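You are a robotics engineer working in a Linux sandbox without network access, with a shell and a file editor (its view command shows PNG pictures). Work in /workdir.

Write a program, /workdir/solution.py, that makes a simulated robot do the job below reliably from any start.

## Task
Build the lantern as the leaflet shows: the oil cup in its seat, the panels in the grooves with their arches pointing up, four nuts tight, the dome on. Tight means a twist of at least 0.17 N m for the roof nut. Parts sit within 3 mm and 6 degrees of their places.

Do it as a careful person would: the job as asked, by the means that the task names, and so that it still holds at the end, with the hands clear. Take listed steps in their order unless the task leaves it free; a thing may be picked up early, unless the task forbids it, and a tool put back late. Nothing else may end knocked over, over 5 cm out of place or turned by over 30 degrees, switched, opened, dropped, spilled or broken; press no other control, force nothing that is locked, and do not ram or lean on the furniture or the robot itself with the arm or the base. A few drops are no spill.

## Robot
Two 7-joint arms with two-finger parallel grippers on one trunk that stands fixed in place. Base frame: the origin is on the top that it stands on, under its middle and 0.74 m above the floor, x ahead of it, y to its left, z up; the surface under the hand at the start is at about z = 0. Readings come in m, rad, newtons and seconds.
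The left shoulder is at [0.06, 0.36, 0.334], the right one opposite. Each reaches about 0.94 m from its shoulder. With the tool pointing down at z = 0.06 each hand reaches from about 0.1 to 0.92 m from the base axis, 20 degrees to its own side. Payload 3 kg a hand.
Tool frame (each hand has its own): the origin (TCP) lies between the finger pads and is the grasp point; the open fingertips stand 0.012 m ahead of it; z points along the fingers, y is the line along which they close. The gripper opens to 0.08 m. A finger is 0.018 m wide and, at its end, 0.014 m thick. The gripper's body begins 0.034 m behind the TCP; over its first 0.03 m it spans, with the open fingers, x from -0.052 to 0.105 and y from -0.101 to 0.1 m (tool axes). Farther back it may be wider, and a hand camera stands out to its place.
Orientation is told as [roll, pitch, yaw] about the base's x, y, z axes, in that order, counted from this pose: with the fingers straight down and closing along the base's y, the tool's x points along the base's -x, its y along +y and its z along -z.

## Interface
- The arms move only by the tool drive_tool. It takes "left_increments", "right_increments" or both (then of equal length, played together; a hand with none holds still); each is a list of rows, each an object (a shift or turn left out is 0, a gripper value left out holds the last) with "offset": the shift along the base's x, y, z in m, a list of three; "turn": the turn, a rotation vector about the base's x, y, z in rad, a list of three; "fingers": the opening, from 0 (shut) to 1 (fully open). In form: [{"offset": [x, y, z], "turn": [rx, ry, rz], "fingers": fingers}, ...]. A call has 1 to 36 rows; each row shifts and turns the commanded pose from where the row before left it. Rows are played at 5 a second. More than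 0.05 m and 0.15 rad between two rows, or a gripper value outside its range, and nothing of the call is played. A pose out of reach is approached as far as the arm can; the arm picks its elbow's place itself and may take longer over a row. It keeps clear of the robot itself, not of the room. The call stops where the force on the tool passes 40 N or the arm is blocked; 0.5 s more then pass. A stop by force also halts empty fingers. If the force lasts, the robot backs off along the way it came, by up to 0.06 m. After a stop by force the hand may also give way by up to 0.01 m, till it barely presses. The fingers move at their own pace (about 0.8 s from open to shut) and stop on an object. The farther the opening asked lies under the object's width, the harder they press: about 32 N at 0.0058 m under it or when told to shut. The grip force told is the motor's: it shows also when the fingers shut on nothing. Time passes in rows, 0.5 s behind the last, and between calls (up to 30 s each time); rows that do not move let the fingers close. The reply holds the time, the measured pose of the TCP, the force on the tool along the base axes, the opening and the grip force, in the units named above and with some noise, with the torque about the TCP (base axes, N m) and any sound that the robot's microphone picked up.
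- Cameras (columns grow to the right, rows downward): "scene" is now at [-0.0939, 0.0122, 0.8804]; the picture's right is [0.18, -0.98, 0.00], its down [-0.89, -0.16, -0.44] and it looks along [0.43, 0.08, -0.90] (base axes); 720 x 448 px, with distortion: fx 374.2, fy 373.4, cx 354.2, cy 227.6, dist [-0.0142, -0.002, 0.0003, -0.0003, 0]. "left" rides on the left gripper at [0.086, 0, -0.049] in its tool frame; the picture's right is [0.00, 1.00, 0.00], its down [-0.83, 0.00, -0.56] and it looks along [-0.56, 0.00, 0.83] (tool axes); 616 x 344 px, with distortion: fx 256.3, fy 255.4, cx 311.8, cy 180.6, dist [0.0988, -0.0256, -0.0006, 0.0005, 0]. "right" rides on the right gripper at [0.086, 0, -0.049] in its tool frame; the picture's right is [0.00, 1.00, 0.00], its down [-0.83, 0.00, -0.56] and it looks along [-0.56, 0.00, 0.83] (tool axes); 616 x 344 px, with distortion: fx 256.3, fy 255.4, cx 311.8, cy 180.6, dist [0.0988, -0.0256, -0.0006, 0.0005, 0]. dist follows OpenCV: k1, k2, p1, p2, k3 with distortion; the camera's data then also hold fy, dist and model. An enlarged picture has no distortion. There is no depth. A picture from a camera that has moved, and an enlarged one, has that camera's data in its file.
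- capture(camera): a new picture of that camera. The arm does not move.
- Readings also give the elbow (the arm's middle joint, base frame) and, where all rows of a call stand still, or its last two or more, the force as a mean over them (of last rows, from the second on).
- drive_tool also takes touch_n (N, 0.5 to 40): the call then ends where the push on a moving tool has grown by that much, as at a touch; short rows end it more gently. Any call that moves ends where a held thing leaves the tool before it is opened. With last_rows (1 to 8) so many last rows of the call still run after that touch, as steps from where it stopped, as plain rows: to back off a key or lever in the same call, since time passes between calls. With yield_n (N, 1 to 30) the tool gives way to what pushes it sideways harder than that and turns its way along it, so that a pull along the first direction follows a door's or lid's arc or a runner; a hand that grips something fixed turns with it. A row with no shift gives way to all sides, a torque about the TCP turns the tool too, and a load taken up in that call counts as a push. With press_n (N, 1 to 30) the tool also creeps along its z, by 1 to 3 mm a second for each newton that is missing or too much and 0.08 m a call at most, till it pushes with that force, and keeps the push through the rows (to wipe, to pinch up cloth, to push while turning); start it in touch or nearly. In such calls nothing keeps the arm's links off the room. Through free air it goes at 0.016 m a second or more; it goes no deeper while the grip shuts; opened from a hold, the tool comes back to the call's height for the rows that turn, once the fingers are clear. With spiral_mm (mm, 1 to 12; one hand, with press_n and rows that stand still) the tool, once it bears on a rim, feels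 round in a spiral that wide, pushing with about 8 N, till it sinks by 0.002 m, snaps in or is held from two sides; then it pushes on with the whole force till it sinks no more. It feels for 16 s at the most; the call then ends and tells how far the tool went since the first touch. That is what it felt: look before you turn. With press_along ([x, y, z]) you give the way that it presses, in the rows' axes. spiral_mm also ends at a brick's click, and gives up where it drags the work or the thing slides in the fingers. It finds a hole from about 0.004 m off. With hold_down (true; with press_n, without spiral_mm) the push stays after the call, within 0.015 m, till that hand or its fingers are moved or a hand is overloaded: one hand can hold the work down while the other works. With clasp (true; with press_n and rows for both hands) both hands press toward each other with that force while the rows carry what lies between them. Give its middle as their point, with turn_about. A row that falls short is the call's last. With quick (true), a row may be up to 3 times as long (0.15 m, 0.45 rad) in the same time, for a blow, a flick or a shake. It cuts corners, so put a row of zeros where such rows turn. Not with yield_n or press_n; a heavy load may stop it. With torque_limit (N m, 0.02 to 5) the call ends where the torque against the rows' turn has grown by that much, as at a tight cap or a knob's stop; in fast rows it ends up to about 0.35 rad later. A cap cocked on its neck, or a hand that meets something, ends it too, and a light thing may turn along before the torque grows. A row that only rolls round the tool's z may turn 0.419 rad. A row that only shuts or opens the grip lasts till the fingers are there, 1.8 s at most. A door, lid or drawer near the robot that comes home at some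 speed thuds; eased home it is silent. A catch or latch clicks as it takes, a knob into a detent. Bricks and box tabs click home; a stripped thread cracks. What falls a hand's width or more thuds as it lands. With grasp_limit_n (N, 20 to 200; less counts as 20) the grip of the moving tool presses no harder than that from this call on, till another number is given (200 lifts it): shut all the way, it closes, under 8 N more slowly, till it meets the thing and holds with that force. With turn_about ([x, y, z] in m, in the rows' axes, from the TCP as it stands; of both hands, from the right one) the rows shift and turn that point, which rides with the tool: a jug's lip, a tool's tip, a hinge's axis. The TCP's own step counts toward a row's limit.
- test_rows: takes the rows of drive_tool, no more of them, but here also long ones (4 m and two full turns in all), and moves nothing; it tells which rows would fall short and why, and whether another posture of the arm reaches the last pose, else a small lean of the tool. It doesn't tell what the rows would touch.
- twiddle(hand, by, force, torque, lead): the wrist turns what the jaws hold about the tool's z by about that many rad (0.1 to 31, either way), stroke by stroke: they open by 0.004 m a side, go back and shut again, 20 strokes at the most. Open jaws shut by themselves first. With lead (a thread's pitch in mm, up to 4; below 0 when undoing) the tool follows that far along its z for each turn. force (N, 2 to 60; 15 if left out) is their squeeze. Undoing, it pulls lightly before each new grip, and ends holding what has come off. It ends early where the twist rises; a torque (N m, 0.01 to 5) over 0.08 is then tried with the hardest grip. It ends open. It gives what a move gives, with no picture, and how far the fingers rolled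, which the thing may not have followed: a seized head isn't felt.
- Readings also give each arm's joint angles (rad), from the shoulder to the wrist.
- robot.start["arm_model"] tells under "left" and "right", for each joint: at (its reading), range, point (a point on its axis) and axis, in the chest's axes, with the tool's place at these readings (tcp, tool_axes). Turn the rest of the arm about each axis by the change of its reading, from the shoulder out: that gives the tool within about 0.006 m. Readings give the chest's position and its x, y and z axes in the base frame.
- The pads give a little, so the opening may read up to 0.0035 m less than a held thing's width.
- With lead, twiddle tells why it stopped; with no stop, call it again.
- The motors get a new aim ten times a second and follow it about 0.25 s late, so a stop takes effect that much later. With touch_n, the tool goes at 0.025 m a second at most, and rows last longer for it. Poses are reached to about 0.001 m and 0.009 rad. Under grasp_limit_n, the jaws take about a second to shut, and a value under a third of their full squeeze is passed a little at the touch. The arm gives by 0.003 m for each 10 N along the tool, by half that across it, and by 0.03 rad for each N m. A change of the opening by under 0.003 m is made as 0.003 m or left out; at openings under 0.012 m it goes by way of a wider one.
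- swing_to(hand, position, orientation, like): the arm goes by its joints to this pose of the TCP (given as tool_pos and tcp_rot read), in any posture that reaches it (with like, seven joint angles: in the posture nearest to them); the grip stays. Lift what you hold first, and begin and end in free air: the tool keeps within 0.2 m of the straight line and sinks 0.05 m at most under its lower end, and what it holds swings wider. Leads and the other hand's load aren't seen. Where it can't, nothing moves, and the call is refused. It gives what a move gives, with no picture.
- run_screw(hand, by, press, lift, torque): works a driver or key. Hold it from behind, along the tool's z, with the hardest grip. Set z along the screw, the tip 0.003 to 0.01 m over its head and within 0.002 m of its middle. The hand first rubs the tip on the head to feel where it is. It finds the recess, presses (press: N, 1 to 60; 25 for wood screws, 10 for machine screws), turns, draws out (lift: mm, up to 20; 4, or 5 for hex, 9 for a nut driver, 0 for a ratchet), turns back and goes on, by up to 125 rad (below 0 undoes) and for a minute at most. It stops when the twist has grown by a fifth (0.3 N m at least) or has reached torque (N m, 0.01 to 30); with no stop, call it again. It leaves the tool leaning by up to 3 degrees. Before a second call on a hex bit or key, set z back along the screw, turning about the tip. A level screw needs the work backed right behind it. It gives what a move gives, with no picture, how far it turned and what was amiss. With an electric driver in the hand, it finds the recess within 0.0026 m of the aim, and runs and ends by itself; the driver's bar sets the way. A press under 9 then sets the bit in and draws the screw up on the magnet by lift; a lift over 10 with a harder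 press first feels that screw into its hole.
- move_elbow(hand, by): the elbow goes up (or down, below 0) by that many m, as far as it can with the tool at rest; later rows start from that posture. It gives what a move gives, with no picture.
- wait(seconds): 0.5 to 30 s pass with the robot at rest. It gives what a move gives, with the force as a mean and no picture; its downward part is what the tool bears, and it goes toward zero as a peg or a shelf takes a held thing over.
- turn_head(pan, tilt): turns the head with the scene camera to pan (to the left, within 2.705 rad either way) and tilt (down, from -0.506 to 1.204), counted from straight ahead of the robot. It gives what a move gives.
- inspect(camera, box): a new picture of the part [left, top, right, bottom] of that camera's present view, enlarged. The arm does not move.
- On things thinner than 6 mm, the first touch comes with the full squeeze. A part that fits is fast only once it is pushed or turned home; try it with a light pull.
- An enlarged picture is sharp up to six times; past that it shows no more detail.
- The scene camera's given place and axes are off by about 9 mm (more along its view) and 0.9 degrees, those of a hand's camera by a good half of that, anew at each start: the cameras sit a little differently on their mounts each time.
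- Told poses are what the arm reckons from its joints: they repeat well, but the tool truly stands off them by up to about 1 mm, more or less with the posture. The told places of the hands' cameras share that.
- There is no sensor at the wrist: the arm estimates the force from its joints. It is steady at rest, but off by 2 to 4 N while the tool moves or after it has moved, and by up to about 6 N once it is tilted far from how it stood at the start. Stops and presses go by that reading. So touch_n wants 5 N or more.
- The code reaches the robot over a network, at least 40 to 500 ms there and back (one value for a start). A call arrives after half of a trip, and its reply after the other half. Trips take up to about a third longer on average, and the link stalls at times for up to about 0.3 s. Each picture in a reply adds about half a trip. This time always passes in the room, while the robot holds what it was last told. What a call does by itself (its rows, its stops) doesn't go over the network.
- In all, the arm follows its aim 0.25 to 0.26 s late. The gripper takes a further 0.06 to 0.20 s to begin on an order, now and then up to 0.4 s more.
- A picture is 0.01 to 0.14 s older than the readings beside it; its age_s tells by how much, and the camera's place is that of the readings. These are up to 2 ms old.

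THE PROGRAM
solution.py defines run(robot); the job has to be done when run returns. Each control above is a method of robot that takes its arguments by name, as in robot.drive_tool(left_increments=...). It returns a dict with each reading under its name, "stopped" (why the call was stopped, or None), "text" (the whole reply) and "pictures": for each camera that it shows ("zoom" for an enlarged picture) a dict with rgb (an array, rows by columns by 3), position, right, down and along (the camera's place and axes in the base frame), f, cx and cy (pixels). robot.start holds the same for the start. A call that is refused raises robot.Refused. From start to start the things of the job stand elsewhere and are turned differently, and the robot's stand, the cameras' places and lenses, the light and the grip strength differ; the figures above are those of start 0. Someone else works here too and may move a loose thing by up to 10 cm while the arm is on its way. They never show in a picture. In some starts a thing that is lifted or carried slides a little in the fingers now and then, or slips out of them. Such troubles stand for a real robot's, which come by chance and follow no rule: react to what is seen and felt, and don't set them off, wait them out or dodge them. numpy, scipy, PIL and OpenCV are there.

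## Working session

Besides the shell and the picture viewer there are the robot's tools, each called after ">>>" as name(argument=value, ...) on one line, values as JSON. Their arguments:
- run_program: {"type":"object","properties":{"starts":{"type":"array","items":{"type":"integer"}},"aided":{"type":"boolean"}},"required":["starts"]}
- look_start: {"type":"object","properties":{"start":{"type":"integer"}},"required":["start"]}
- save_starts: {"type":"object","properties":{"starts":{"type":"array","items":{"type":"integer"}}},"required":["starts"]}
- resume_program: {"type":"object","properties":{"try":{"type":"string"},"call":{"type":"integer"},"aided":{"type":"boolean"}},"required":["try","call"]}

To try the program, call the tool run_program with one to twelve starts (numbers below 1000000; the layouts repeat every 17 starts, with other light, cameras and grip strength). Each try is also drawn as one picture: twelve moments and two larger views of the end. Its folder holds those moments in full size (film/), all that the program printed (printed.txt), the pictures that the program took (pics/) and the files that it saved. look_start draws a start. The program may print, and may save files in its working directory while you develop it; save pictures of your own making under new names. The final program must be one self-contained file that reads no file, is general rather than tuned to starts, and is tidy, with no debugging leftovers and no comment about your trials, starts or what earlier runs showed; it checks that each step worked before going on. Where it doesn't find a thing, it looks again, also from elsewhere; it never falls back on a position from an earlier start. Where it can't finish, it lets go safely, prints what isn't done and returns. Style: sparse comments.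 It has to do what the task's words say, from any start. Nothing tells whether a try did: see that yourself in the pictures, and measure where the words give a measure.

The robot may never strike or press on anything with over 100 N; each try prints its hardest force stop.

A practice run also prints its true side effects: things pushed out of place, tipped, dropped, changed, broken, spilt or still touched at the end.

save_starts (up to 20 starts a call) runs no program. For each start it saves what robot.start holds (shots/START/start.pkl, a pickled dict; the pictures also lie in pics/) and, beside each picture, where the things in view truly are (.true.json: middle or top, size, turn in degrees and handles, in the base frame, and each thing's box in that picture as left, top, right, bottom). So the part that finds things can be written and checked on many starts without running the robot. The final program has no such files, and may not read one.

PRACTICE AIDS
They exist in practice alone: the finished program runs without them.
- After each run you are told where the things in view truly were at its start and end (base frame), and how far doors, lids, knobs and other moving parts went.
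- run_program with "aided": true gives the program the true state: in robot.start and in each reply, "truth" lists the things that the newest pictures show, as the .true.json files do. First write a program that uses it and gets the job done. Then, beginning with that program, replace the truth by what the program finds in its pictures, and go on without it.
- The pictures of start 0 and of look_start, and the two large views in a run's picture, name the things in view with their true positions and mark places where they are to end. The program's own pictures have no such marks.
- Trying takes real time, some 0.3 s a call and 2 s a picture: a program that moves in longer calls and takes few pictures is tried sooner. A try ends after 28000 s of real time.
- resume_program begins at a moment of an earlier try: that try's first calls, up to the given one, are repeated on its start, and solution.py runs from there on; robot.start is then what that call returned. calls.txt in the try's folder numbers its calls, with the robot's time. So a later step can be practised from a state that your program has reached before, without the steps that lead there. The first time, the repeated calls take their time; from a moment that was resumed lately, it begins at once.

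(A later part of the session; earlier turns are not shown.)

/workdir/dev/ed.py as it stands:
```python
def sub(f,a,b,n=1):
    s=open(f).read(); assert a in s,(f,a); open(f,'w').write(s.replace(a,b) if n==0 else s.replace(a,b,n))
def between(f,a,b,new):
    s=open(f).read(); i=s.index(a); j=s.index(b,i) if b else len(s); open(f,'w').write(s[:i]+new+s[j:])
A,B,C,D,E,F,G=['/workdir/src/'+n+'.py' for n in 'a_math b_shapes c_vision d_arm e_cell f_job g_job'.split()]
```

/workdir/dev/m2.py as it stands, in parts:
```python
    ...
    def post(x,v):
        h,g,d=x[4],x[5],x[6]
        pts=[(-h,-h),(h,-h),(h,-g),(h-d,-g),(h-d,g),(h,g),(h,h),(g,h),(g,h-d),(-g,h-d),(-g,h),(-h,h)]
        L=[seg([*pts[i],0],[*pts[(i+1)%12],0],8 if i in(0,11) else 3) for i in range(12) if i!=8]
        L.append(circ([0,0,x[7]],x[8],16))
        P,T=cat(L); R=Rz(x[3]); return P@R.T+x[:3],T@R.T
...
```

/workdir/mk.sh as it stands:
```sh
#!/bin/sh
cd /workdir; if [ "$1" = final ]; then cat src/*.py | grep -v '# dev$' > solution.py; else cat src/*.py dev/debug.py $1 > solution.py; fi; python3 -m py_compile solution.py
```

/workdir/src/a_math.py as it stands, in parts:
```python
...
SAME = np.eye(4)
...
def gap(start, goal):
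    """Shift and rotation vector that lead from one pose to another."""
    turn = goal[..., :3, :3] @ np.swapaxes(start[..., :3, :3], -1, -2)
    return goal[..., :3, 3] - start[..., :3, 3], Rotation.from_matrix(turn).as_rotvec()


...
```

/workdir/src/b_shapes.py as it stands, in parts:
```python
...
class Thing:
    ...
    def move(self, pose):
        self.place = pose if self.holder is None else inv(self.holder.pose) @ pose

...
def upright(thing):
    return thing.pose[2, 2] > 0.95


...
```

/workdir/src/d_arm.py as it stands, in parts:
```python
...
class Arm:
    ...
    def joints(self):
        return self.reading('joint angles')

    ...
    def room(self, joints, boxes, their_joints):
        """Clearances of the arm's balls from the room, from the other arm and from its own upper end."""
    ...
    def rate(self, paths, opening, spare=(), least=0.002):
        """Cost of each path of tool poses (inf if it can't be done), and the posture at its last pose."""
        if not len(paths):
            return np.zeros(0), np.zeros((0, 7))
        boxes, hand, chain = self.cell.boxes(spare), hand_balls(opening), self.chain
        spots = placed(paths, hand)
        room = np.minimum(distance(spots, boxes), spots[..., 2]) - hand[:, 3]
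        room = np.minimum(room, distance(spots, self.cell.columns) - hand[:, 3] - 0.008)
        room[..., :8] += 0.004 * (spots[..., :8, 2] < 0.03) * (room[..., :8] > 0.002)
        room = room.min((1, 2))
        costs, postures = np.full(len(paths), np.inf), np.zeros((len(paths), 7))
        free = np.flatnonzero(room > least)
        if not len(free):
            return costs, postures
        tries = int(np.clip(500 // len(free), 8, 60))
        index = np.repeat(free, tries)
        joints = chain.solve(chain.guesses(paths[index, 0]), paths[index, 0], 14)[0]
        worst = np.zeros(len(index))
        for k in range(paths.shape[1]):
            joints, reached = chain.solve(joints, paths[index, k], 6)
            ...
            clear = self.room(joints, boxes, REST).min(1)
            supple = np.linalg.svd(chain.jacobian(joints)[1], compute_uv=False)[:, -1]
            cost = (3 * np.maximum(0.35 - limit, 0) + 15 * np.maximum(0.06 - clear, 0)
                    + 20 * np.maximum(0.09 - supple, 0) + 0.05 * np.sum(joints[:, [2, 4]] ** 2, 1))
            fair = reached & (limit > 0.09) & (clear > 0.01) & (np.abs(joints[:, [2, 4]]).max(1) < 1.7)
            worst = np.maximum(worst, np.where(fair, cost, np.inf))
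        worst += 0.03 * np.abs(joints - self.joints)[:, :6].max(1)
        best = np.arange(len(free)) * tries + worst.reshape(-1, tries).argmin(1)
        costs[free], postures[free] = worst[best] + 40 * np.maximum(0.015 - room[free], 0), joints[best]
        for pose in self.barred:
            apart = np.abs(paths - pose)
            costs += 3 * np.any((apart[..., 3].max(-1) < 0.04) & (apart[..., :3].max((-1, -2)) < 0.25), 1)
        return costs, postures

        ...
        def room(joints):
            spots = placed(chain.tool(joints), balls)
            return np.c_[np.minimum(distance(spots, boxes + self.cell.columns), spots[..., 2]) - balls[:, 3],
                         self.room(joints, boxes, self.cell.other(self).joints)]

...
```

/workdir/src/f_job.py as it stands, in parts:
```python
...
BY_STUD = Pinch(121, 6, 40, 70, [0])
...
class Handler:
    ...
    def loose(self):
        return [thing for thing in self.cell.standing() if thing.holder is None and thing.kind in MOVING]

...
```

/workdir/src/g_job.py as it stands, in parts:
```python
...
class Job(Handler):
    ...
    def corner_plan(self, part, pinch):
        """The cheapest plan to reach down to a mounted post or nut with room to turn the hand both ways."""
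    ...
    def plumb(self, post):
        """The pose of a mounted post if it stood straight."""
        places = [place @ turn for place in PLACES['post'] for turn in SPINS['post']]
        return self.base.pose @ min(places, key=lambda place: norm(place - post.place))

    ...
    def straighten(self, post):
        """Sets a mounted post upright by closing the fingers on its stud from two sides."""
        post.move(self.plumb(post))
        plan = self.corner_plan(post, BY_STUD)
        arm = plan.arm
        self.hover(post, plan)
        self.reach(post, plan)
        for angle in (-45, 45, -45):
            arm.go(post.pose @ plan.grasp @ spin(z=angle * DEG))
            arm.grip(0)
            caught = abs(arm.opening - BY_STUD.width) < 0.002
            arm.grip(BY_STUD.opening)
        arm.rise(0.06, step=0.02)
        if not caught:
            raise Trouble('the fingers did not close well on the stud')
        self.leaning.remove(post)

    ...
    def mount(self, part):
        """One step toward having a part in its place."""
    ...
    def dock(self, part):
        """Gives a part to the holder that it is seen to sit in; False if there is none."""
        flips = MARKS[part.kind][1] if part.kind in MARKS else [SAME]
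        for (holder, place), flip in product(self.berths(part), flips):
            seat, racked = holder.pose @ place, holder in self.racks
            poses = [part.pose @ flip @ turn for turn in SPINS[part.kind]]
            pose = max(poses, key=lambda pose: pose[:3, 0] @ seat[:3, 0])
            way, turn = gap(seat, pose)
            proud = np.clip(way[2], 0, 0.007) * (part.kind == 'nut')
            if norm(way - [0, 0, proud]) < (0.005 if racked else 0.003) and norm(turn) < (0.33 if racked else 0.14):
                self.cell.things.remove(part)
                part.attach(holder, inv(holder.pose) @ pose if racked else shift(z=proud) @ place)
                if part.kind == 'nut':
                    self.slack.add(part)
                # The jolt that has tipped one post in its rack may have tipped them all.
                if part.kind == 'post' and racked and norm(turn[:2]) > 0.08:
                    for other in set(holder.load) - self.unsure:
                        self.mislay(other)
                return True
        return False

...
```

```bash
cd /workdir && cat src/e_cell.py && cat src/a_math.py
```

```text
# ---------------------------------------------------------------- the room

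ROLLS = -np.pi / 2, 0, -np.pi, np.pi / 2, -2.4, -0.8


class Cell:
    """The robot, the room round it and the parts on the table."""

    def __init__(self, robot):
        self.robot, self.readings = robot, dict(robot.start)
        self.arms = [Arm(name, self) for name in ('left', 'right')]
        self.columns = [(shift(*arm.chain.points[1, :2]), (radius, radius, radius, 0, top))
                        for arm in self.arms for radius, top in ((0.096, 0.22), (0.101, 0.152))]
        self.fixtures, self.leaflet = [], []
        self.grid = np.stack(np.meshgrid(np.arange(0, 1.1, 0.005), np.arange(-1.2, 1.2, 0.005), 0), -1)[:, :, 0]
        self.bare = np.zeros(self.grid.shape[:2], bool)
        self.things, self.missing = [], []

    def call(self, name, **arguments):
        try:
            reply = getattr(self.robot, name)(**arguments)
        except self.robot.Refused as refusal:
            raise Trouble(f'{name} was refused: {refusal}')
        self.readings.update(reply)
        return reply

    def other(self, arm):
        return self.arms[arm is self.arms[0]]

    def standing(self):
        """All parts whose place is known and that are not in a hand."""
        return [member for thing in self.things if thing.holder is None and thing not in self.missing
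                for member in thing.family()]

    def known(self):
        return self.standing() + [thing for arm in self.arms for thing in arm.load]

    def boxes(self, spare=()):
        return self.fixtures + [box for thing in self.standing() if thing not in spare for box in thing.boxes()]

    def survey(self, things):
        """Raises both arms, calibrates their cameras, maps the room and finds the things."""
        self.things, self.missing = list(things), list(things)
        lift = [{'offset': [-0.01, 0, 0.04]}] * 3
        self.call('drive_tool', left_increments=lift, right_increments=lift)
        for arm in self.arms:
            arm.swing(REST)
        for arm in self.arms:
            arm.calibrate()
        for roll in (0, -np.pi / 2):
            for arm in self.arms:
                arm.park(roll)
                view = arm.look()
                pixels = view.project(self.grid)
                seen = view.shows(pixels) & (norm(self.grid - view.pose[:3, 3], axis=2) < 1.25)
                columns, rows = pixels[seen].round().astype(int).T
                if not roll:
                    x, y, _ = self.grid[seen].T
                    arm.wood = view.wood = np.median(view.tints()[rows, columns][(x < 0.45) & (abs(y) < 0.45)], 0)
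                self.bare[seen] |= grow(grow(np.logical_or(*view.masks()), -2), 2)[rows, columns]
                self.scan(arm, view)
        self.map_room()
        if self.missing:
            self.find()

    def map_room(self):
        """Puts walls at the table's far and left edges, and the leaflet where the table is covered."""
        _, labels, stats, _ = cv2.connectedComponentsWithStats(grow(self.bare, -4).astype(np.uint8))
        table = grow(labels == 1 + np.argmax(stats[1:, 4]), 4)
        xs, ys = self.grid[0, :, 0], self.grid[:, 0, 1]
        self.far, (self.right, self.left) = xs[table.sum(0) > 40].max(), ys[table.sum(1) > 40][[0, -1]]
        self.fixtures = [(shift(self.far + 0.995), (1, 3, 0, -1, 3)), (shift(y=self.left + 1), (3, 1, 0, -1, 3)),
                         (shift(-0.01), (0.06, 0.05, 0.05, 0, 0.9)), (SAME, (0.07, 0.07, 0.07, 0, 0.03))]
        x, y = self.grid[..., 0], self.grid[..., 1]
        covered = ~table & (x > 0.3) & (x < self.far - 0.02) & (y > self.right + 0.02) & (y < self.left - 0.03)
        count, labels, stats, _ = cv2.connectedComponentsWithStats(grow(covered, -5).astype(np.uint8))
        if count > 1:
            covered &= grow(labels == 1 + np.argmax(stats[1:, 4]), 10)
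            rows = np.flatnonzero(covered.sum(1) > 3)
            front = np.c_[xs[covered[rows].argmax(1)], ys[rows]]
            near = front[front[:, 1] > front[-1, 1] - 0.3].astype(np.float32)
            dx, dy, x0, y0 = cv2.fitLine(near, cv2.DIST_L1, 0, 1e-3, 1e-3).ravel()
            corner = shift(x0 + (front[-1, 1] - y0) * dx / dy, front[-1, 1]) @ spin(z=-np.arctan(dx / dy))
            self.leaflet = [Thing('leaflet', corner)]
            self.fixtures += [(corner @ shift(0.097, -0.22), (0.102 - 0.024 * k, 0.228, 0, 0, 0.068 * (k + 1)))
                              for k in range(4)]

    def scan(self, arm, view):
        """Looks closely at each blob of the view that no known part explains."""
        for bounds, middle, area in list(view.blobs(self.known())):
            spot = view.ground(middle, 0.015)
            remote = spot[0] < 0 or norm(spot - view.pose[:3, 3]) > 1.1
            if remote or not self.missing or not view.shows(bounds, 1).all():
                continue
            corners = np.stack(np.meshgrid(*bounds.T), -1).reshape(-1, 2)
            close = arm.look(view.ground(corners, 0.015), 0.025)
            aim = close.project(spot)
            for _ in range(3):
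                blobs = [blob for blob in close.blobs(self.known()) if close.shows(blob[0], 1).all()]
                found = blobs and self.missing and close.identify(
                    min(blobs, key=lambda blob: norm(blob[1] - aim))[1], self.missing, self.known())
                if not found:
                    break
                thing, pose = found
                thing.move(pose)
                self.missing.remove(thing)

    def overviews(self, rolls):
        for roll in rolls:
            for arm in self.arms:
                self.other(arm).park()
                arm.park(roll)
                yield arm, arm.look()

    def find(self):
        """Looks from above, all round, for the things that are missing."""
        for arm, view in self.overviews(ROLLS):
            self.scan(arm, view)
            if not self.missing:
                return

    def clues(self, thing):
        """Places to look for a part at: unexplained blobs, where it was last, where it may be hidden."""
        last = cloud([thing]).mean(0)
        for rolls in (ROLLS[:2], ROLLS[2:]):
            spots = [view.ground(middle, 0.01) for _, view in self.overviews(rolls)
                     for _, middle, _ in view.blobs(self.known() + self.leaflet)]
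            spots = [spot for spot in spots if 0 < spot[0] < self.far and self.right < spot[1] < self.left]
            yield from sorted(spots, key=lambda spot: norm(spot - last))[:3]
            yield last
        yield from (other.pose[:3, 3] for other in self.things if other.load or other.kind in RACKED)

    def look_round(self, spot):
        """Up to three views of a place from different sides."""
        top = height(np.r_[spot[:2], 0] + np.insert(0.04 * circle(8), 2, 0, 1), self.boxes()).max().clip(0, 0.15)
        spot = np.r_[spot[:2], 0.02 + top / 2]
        stances = [spin(y=tilt) @ FINGERS_DOWN @ shift(0.56 * far - 0.086, 0, 0.049 - 0.83 * far)
                   for far, tilt in ((0.3, 0), (0.37, 0), (0.33, -0.4))]
        poses = np.array([shift(*spot) @ yaw @ stance for stance in stances for yaw in turns(12)])
        sides, tours = unit(poses[:, :2, 0]), []
        for arm in self.arms:
            costs, postures = arm.rate(poses[:, None], 0.08, least=0.03)
            costs, tour = np.minimum(2 * costs + 0.3 * (np.arange(36) // 12), 20), []
            for _ in range(3):
                tour.append((costs.min(), postures[costs.argmin()]))
                costs = costs + 4 * np.maximum(sides @ sides[costs.argmin()], 0) ** 2
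            tours.append((sum(cost for cost, _ in tour), arm, [posture for cost, posture in tour if cost < 20]))
        _, arm, postures = min(tours, key=lambda tour: tour[0])
        self.other(arm).park()
        views = []
        for posture in sorted(postures, key=lambda posture: posture[6]):
            try:
                arm.travel(posture)
                views.append(arm.look(spot + np.outer([-1, 1], [0, 0, top / 2]), 0.09))
            except Trouble:
                arm.barred.append(arm.chain.tool(posture))
        return views
"""Builds the lantern: oil cup, posts, panels, roof, nuts, dome.

Poses are 4 x 4 matrices in the base frame. Parts are found and measured by fitting their
shapes to the hand cameras' pictures; arm, grasp and posture are chosen with a collision model.
"""
from collections import namedtuple
from itertools import product

import cv2
import numpy as np
from numpy.linalg import inv, norm
from scipy.sparse.csgraph import dijkstra
from scipy.spatial import ConvexHull
from scipy.spatial.distance import cdist
from scipy.spatial.transform import Rotation

MM = 0.001
DEG = np.pi / 180
SAME = np.eye(4)
FINGERS_DOWN = np.diag([-1., 1., -1., 1.])
RANDOM = np.random.default_rng(0)


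class Trouble(Exception):
    """A step did not go as it should."""


def shift(x=0., y=0., z=0.):
    pose = np.eye(4)
    pose[:3, 3] = x, y, z
    return pose


def spin(x=0., y=0., z=0.):
    pose = np.eye(4)
    pose[:3, :3] = Rotation.from_rotvec([x, y, z]).as_matrix()
    return pose


def frame(position, axes):
    pose = shift(*position)
    pose[:3, :3] = Rotation.from_matrix(np.transpose(axes)).as_matrix()
    return pose


def apply(pose, points):
    return points @ pose[:3, :3].T + pose[:3, 3]


def unit(vectors):
    return vectors / np.maximum(norm(vectors, axis=-1, keepdims=True), 1e-12)


def gap(start, goal):
    """Shift and rotation vector that lead from one pose to another."""
    turn = goal[..., :3, :3] @ np.swapaxes(start[..., :3, :3], -1, -2)
    return goal[..., :3, 3] - start[..., :3, 3], Rotation.from_matrix(turn).as_rotvec()


def heading(vector):
    return np.arctan2(vector[1], vector[0])


def tilt_of(tools):
    return np.arccos(np.clip(-tools[..., 2, 2], -1, 1))


def turns(count):
    return [spin(z=2 * np.pi * k / count) for k in range(count)]
```

```bash
cd /workdir && cp -r src src_old10 && grep -n "def upright" -A4 src/b_shapes.py && grep -n "^PLACES" -A12 src/b_shapes.py && python3 - <<'P'
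exec(open('/workdir/dev/ed.py').read())
sub(G,'''            way, turn = gap(seat, pose)
            proud = np.clip(way[2], 0, 0.007) * (part.kind == 'nut')
            if norm(way - [0, 0, proud]) < (0.005 if racked else 0.003) and norm(turn) < (0.33 if racked else 0.14):
''','''            way, turn = gap(SAME, inv(seat) @ pose)
            proud = np.clip(way[2], 0, 0.007) * (part.kind == 'nut')
            play = 0.005 if racked else [0.009, 0.003, 0.005] if part.kind == 'panel' else 0.003
            if norm((way - [0, 0, proud]) / play) < 1 and norm(turn) < (0.33 if racked else 0.14):
''')
sub(G,'''        post.move(self.plumb(post))
        plan = self.corner_plan(post, BY_STUD)
''','''        for panel in self.loose():
            if panel.kind == 'panel' and upright(panel) and norm(gap(post.pose, panel.pose)[0]) < 0.06:
                return self.mount(panel)
        post.move(self.plumb(post))
        plan = self.corner_plan(post, BY_STUD)
''')
sub(G,'''"""Sets a mounted post upright by closing the fingers on its stud from two sides."""''','''"""Sets a post upright by closing the fingers on its stud from two sides, once no stray panel wedges it."""''')
sub(D,'''        room[..., :8] += 0.004 * (spots[..., :8, 2] < 0.03) * (room[..., :8] > 0.002)
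''','''        room[..., :8] += 0.004 * (spots[..., :8, 2] < 0.03) * (room[..., :8] > 0.002)
        room[..., 8:] -= 0.004 * (spots[..., 8:, 2] > 0.06)
''')
P
./mk.sh && (timeout 560 python3 dev/kin.py 0:9 2>&1 | tail -12 | cut -c1-200) & (sleep 5; cd /workdir; timeout 550 python3 dev/kin.py 9:17 2>&1 | tail -12 | cut -c1-200); wait
```

```text
154:def upright(thing):
155-    return thing.pose[2, 2] > 0.95
156-
157-
158-def lying(thing, rest):
85:PLACES = {'cup': [shift(z=13 * MM) @ yaw for yaw in turns(24)],
86-          'post': [side @ shift(-41 * MM, -41 * MM, 2 * MM) for side in turns(4)],
87-          'panel': [side @ shift(0, -41 * MM, 13 * MM) @ flip for side in turns(4) for flip in turns(2)],
88-          'roof': [shift(z=105 * MM) @ yaw for yaw in turns(4)],
89-          'nut': [side @ shift(-41 * MM, -41 * MM, 108 * MM) @ yaw for side in turns(4) for yaw in turns(24)],
90-          'dome': [shift(z=116 * MM) @ yaw for yaw in turns(24)]}
91-LEANS = np.array([spin(x, y) for x, y in product(np.linspace(-0.24, 0.24, 25), repeat=2)])
92-GROOVE_TOPS = MM * np.array([(5, 0, 103), (0, 5, 103)])
93-NOTCH_EDGES = MM * np.array([[(4.3, y, 103), (6.4, y, 103)] for y in (-1.8, 1.8)])
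94-LANTERN = 0.055, 0.055, 0, 0, 0.145
95-ROUND = 'cup', 'nut', 'dome'
96-
97-
9 OK 152s 450 !moved nut [ 0.33 -0.3 ] | !moved nut [ 0.4  -0.12]
10 OK 155s 491 !moved nut [ 0.28 -0.38] | !moved nut [ 0.29 -0.18] | !anyhow | !moved nut [ 0.45 -0.22] | !moved nut [0.55 0.34]
12 OK 170s 476 !anyhow | !moved nut [ 0.44 -0.31] | !moved nut [ 0.4  -0.28] | !moved nut [ 0.44 -0.17]
11 OK 183s 476 !moved nut [ 0.18 -0.06] | !moved nut [0.39 0.29] | !dear post 4.77
14 FAIL 134s 122 !moved nut [ 0.34 -0.52] | trouble: no hand can bring the post to its place | not finished: too many troubles in one step
13 OK 155s 443 !moved nut [0.26 0.2 ]
0 OK 147s 460 !moved nut [0.26 0.01] | !anyhow | !moved nut [ 0.48 -0.21]
2 OK 170s 468 !anyhow | !moved nut [ 0.26 -0.43] | !moved nut [ 0.45 -0.16] | !moved nut [ 0.51 -0.09]
1 OK 349s 515 !moved dome [0.5  0.17] | !drag [-12.  -5.] | !moved nut [0.1 0.1] | !moved nut [ 0.47 -0.1 ] | !dear post 3.99 | !dear post 6.32
3 OK 143s 436 !moved nut [ 0.48 -0.41]
4 OK 163s 506 !moved nut [ 0.22 -0.1 ] | !moved nut [0.19 0.05] | !moved nut [ 0.31 -0.23] | !moved nut [0.45 0.03]
```

```bash
cd /workdir && python3 - <<'P'
exec(open('/workdir/dev/ed.py').read())
sub(D,'''        room[..., 8:] -= 0.004 * (spots[..., 8:, 2] > 0.06)
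        room = room.min((1, 2))
''','''        cramped = 40 * np.maximum(0.015 - room.min((1, 2)), 0) + 300 * np.maximum(0.007 - room[..., 8:].min((1, 2)), 0)
''')
sub(D,"free = np.flatnonzero(room > least)","free = np.flatnonzero(room.min((1, 2)) > least)")
sub(D,"worst[best] + 40 * np.maximum(0.015 - room[free], 0), joints[best]","worst[best] + cramped[free], joints[best]")
P
./mk.sh && (python3 dev/kin.py 0:17 > /tmp/kin.txt 2>&1 &) ; sleep 570; cut -c1-220 /tmp/kin.txt
```

```text
0 OK 61s 462 !moved nut [0.26 0.01] | !anyhow | !moved nut [ 0.48 -0.21]
2 OK 69s 487 !anyhow | !moved nut [ 0.26 -0.43] | !moved nut [ 0.45 -0.16] | !moved nut [ 0.51 -0.09] | !moved nut [ 0.54 -0.12]
1 OK 181s 496 !drag [-6. -3.] | !moved nut [0.1 0.1] | !dear post 5.98 | !dear post 5.94
3 OK 73s 453 !moved nut [ 0.48 -0.41] | !moved nut [ 0.37 -0.24]
4 OK 85s 484 !moved nut [ 0.22 -0.1 ] | !moved nut [ 0.31 -0.23] | !moved nut [0.45 0.03]
5 OK 97s 493 !moved nut [ 0.26 -0.17] | !moved nut [ 0.47 -0.31] | !moved nut [ 0.3  -0.22] | !moved nut [0.4  0.34]
6 OK 97s 536 !moved nut [0.21 0.08] | !anyhow | !moved nut [0.15 0.27] | !moved nut [0.51 0.14] | !moved nut [0.32 0.27] | !moved nut [ 0.31 -0.17] | !moved nut [ 0.37 -0.07]
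7 OK 80s 478 !anyhow | !moved nut [ 0.17 -0.22] | !moved nut [ 0.3  -0.32] | !moved nut [ 0.37 -0.12]
9 OK 62s 435 !moved nut [ 0.33 -0.3 ]
8 OK 94s 536 !moved nut [ 0.2  -0.23] | !anyhow | !moved nut [ 0.39 -0.39] | !moved nut [ 0.36 -0.45] | !moved nut [ 0.48 -0.13] | !moved nut [ 0.35 -0.18] | !dear cup 4.24 | !dear post 5.21
10 OK 83s 471 !moved nut [ 0.28 -0.38] | !moved nut [ 0.29 -0.18] | !anyhow | !moved nut [ 0.45 -0.22]
11 OK 74s 474 !moved nut [ 0.18 -0.06] | !moved nut [0.39 0.29] | !dear post 4.64
```

```bash
cd /workdir && sleep 200; tail -n +13 /tmp/kin.txt | cut -c1-220; pgrep -f dev/kin.py | wc -l
```

```text
13 OK 70s 440 !moved nut [0.26 0.2 ]
12 OK 82s 467 !anyhow | !moved nut [ 0.44 -0.31] | !moved nut [ 0.4  -0.28]
15 OK 58s 469 !anyhow | !moved nut [ 0.47 -0.25] | !moved nut [ 0.4  -0.19] | trouble: the panel cannot be brought to its place as it is held
16 OK 83s 466 !anyhow | !moved nut [ 0.27 -0.36] | !moved nut [ 0.23 -0.04] | !moved nut [ 0.4  -0.23]
3
```

```bash
cd /workdir && sleep 100; tail -n +17 /tmp/kin.txt | cut -c1-260; pgrep -f dev/kin.py | wc -l; cat dev/kin.py | head -120
```

```text
14 OK 184s 456 !drag [10.  9.] | !moved nut [ 0.34 -0.52] | !dear post 4.00
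0
# kinematic harness: python3 dev/kin.py [-v] seeds   (seed<17: real layout; else a shuffled one)
import os; os.environ['OMP_NUM_THREADS']=os.environ['OPENBLAS_NUM_THREADS']='1'
exec(open('/workdir/dev/lib.py').read())
import builtins,traceback
S=pickle.load(open('/workdir/dev/layouts.pkl','rb')); VERB='-v' in sys.argv; OUT=[]
def print(*a):
    s=' '.join(('%.2f'%x if isinstance(x,float) else str(x)) for x in a)
    if VERB: builtins.print('   ',s)
    if s.startswith(('trouble','not ','the ','site cost','!')) and s not in OUT[-2:]: OUT.append(s)
class Fake:
    class Refused(Exception): pass
    def __init__(s,n): s.start=pickle.load(open('/workdir/shots/%d/start.pkl'%n,'rb')); s.n=0
    def put(s,arm,j,op=None):
        T=arm.chain.tool(j); r={arm.name+'_joint angles':j.tolist(),arm.name+'_tool_pos':T[:3,3].tolist(),arm.name+'_tcp_rot':Rotation.from_matrix((T@FINGERS_DOWN)[:3,:3]).as_euler('xyz').tolist(),'stopped':None}
        if op is not None: r[arm.name+'_opening']=op
        s.n+=1; return r
    def swing_to(s,hand,position,orientation,like): return s.put(s.job.cell.arms[hand=='right'],np.array(like))
    def twiddle(s,**k): return {'stopped':'twist'}
    def drive_tool(s,left_increments=None,right_increments=None,**k):
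        c=s.job.cell; arm=c.arms[left_increments is None]; T=arm.pose; j=arm.joints; op=arm.opening
        for row in left_increments or right_increments:
            if norm(row.get('offset',[0]))>.05 or norm(row.get('turn',[0]))>.419: raise s.Refused('long row')
            R=spin(*row.get('turn',[0,0,0])); T=T.copy(); T[:3,:3]=R[:3,:3]@T[:3,:3]; T[:3,3]+=row.get('offset',[0,0,0])
            if 'fingers' in row: op=max(row['fingers']*.08,s.width if row['fingers']==0 else 0)
            j=arm.chain.solve(j[None],T[None],12)[0][0]
            b=hand_balls(op); sp=placed(arm.chain.tool(j),b); d=(np.minimum(distance(sp,c.boxes([s.target])),sp[:,2])-b[:,3])
            col=(distance(sp,c.columns)-b[:,3]).min(); a=arm.room(j,c.boxes(),c.other(arm).joints).min()
            if d[8:].min()<-.001 or d[:8].min()<-.004 or a<0 or col<0: print('!clash %s %s hand %.0f finger %.0f arm %.0f col %.0f'%(s.target.kind,sys._getframe(4).f_code.co_name,d[8:].min()/MM,d[:8].min()/MM,a/MM,col/MM))
        return s.put(arm,j,op)
Arm.look=lambda s,*a,**k:None
for n in('locate','measure_held','sight','verify','leans'): setattr(Job,n,lambda s,*a:None)
Job.refine=lambda s,*a:1; find_grooves=lambda *a:False
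Job.check_panels=lambda s:setattr(s,'panels_checked',True)
turn_right_way=lambda *a:False
def _seek(s,p): s.cell.missing.remove(p); p.move(shift(*p.pose[:2,3])@grounded(p.kind,p.pose)); p.move(p.pose if resting(p) is None else resting(p))
Job.seek=_seek
def wrap(name,pre):
    f=getattr(Job,name)
    def g(s,*a,**k): pre(s,*a); return f(s,*a,**k)
    setattr(Job,name,g)
def _ap(s,t,plan):
    r=s.cell.robot; r.target=t; r.width=plan.pinch.width or .025
    print('approach',t.kind,plan.arm.name,plan.cost,'tilt %.0f'%(tilt_of(t.pose@plan.grasp)/DEG),t.pose[:3,3])
    if plan.cost>(3.5 if upright(t) else 5.5): print('!dear',t.kind,plan.cost)
wrap('approach',lambda s,t,p:(_ap(s,t,p),p.pinch is ANYHOW and print('!anyhow'))); wrap('rake',lambda s,t:print('!rake',t.kind,t.pose[:3,3])); wrap('drag',lambda s,p,w:print('!drag',(w[:2]*100).round()))
wrap('set_down',lambda s,a,t,seats,*r:(t.kind!='nut' or upright(t) or seats[0][0][2,2]<.5) and print('!moved',t.kind,t.pose[:2,3]))
_tr=Arm.travel
def travel(s,goal):
    try: _tr(s,goal)
    except Trouble:
        pickle.dump((s.name,s.joints,goal,[(t.kind,t.place) for t in s.load],s.opening,s.cell.boxes(),s.cell.other(s).joints),open('/tmp/way%d.pkl'%(time.time()%1e5),'wb')); raise
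Arm.travel=travel
def make(seed):
    global RANDOM; RANDOM=np.random.default_rng(seed)
    n=seed%17; d=S[n]; r=Fake(n); job=r.job=Job(r); c=job.cell; E=c.arms+[job.base]+job.racks+job.parts
    for t,(h,p) in zip(E[2:],d['things']): t.attach(None if h is None else E[h],np.array(p))
    c.things=[E[k] for k in d['listed']]; c.far,c.left,c.right=d['edges']; c.leaflet=[Thing('leaflet',np.array(p)) for p in d['leaflet']]
    c.fixtures=[(np.array(p),tuple(b)) for p,b in d['fix']]; c.fixtures[2:4]=[(shift(-0.01), (0.06, 0.05, 0.05, 0, 0.9)), (SAME, (0.07, 0.07, 0.07, 0, 0.03))]
    for a in c.arms: c.readings.update(r.put(a,REST,.08))
    rg=np.random.default_rng(seed)
    if seed>=17:
        for t in c.things*2:
            b=t.pose
            for _ in range(50):
                w=rg.normal(size=2); w*=rg.uniform(0,.07)/norm(w); t.move(shift(*w)@shift(*b[:2,3])@spin(z=rg.uniform(-3,3)*(.05 if t.load else 1))@shift(*-b[:2,3])@b)
                P=placed(t.pose,filling(t))
                if distance(P,c.boxes(t.family())).min()>.035 and distance(P,c.columns).min()>.03 and .14<t.pose[0,3]<.6: break
            else: t.move(b)
    return job,rg
def go(seed):
    job,rg=make(seed); t=time.time(); OUT.clear()
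    try: job.make_ready(); job.build(); job.leave()
    except Trouble as e: print('not finished:',e)
    except Exception: builtins.print(traceback.format_exc())
    builtins.print(seed,'OK' if all(map(job.settled,job.parts)) else 'FAIL','%ds'%(time.time()-t),job.cell.robot.n,' | '.join(OUT)[:700],flush=True)
if __name__=='__main__' and 'kin.py' in sys.argv[0]:
    import multiprocessing as mp
    seeds=[k for a in sys.argv[1:] if a!='-v' for k in (range(*map(int,a.split(':'))) if ':' in a else [int(a)])]
    with mp.Pool(2) as p: p.map(go,seeds,1)
```

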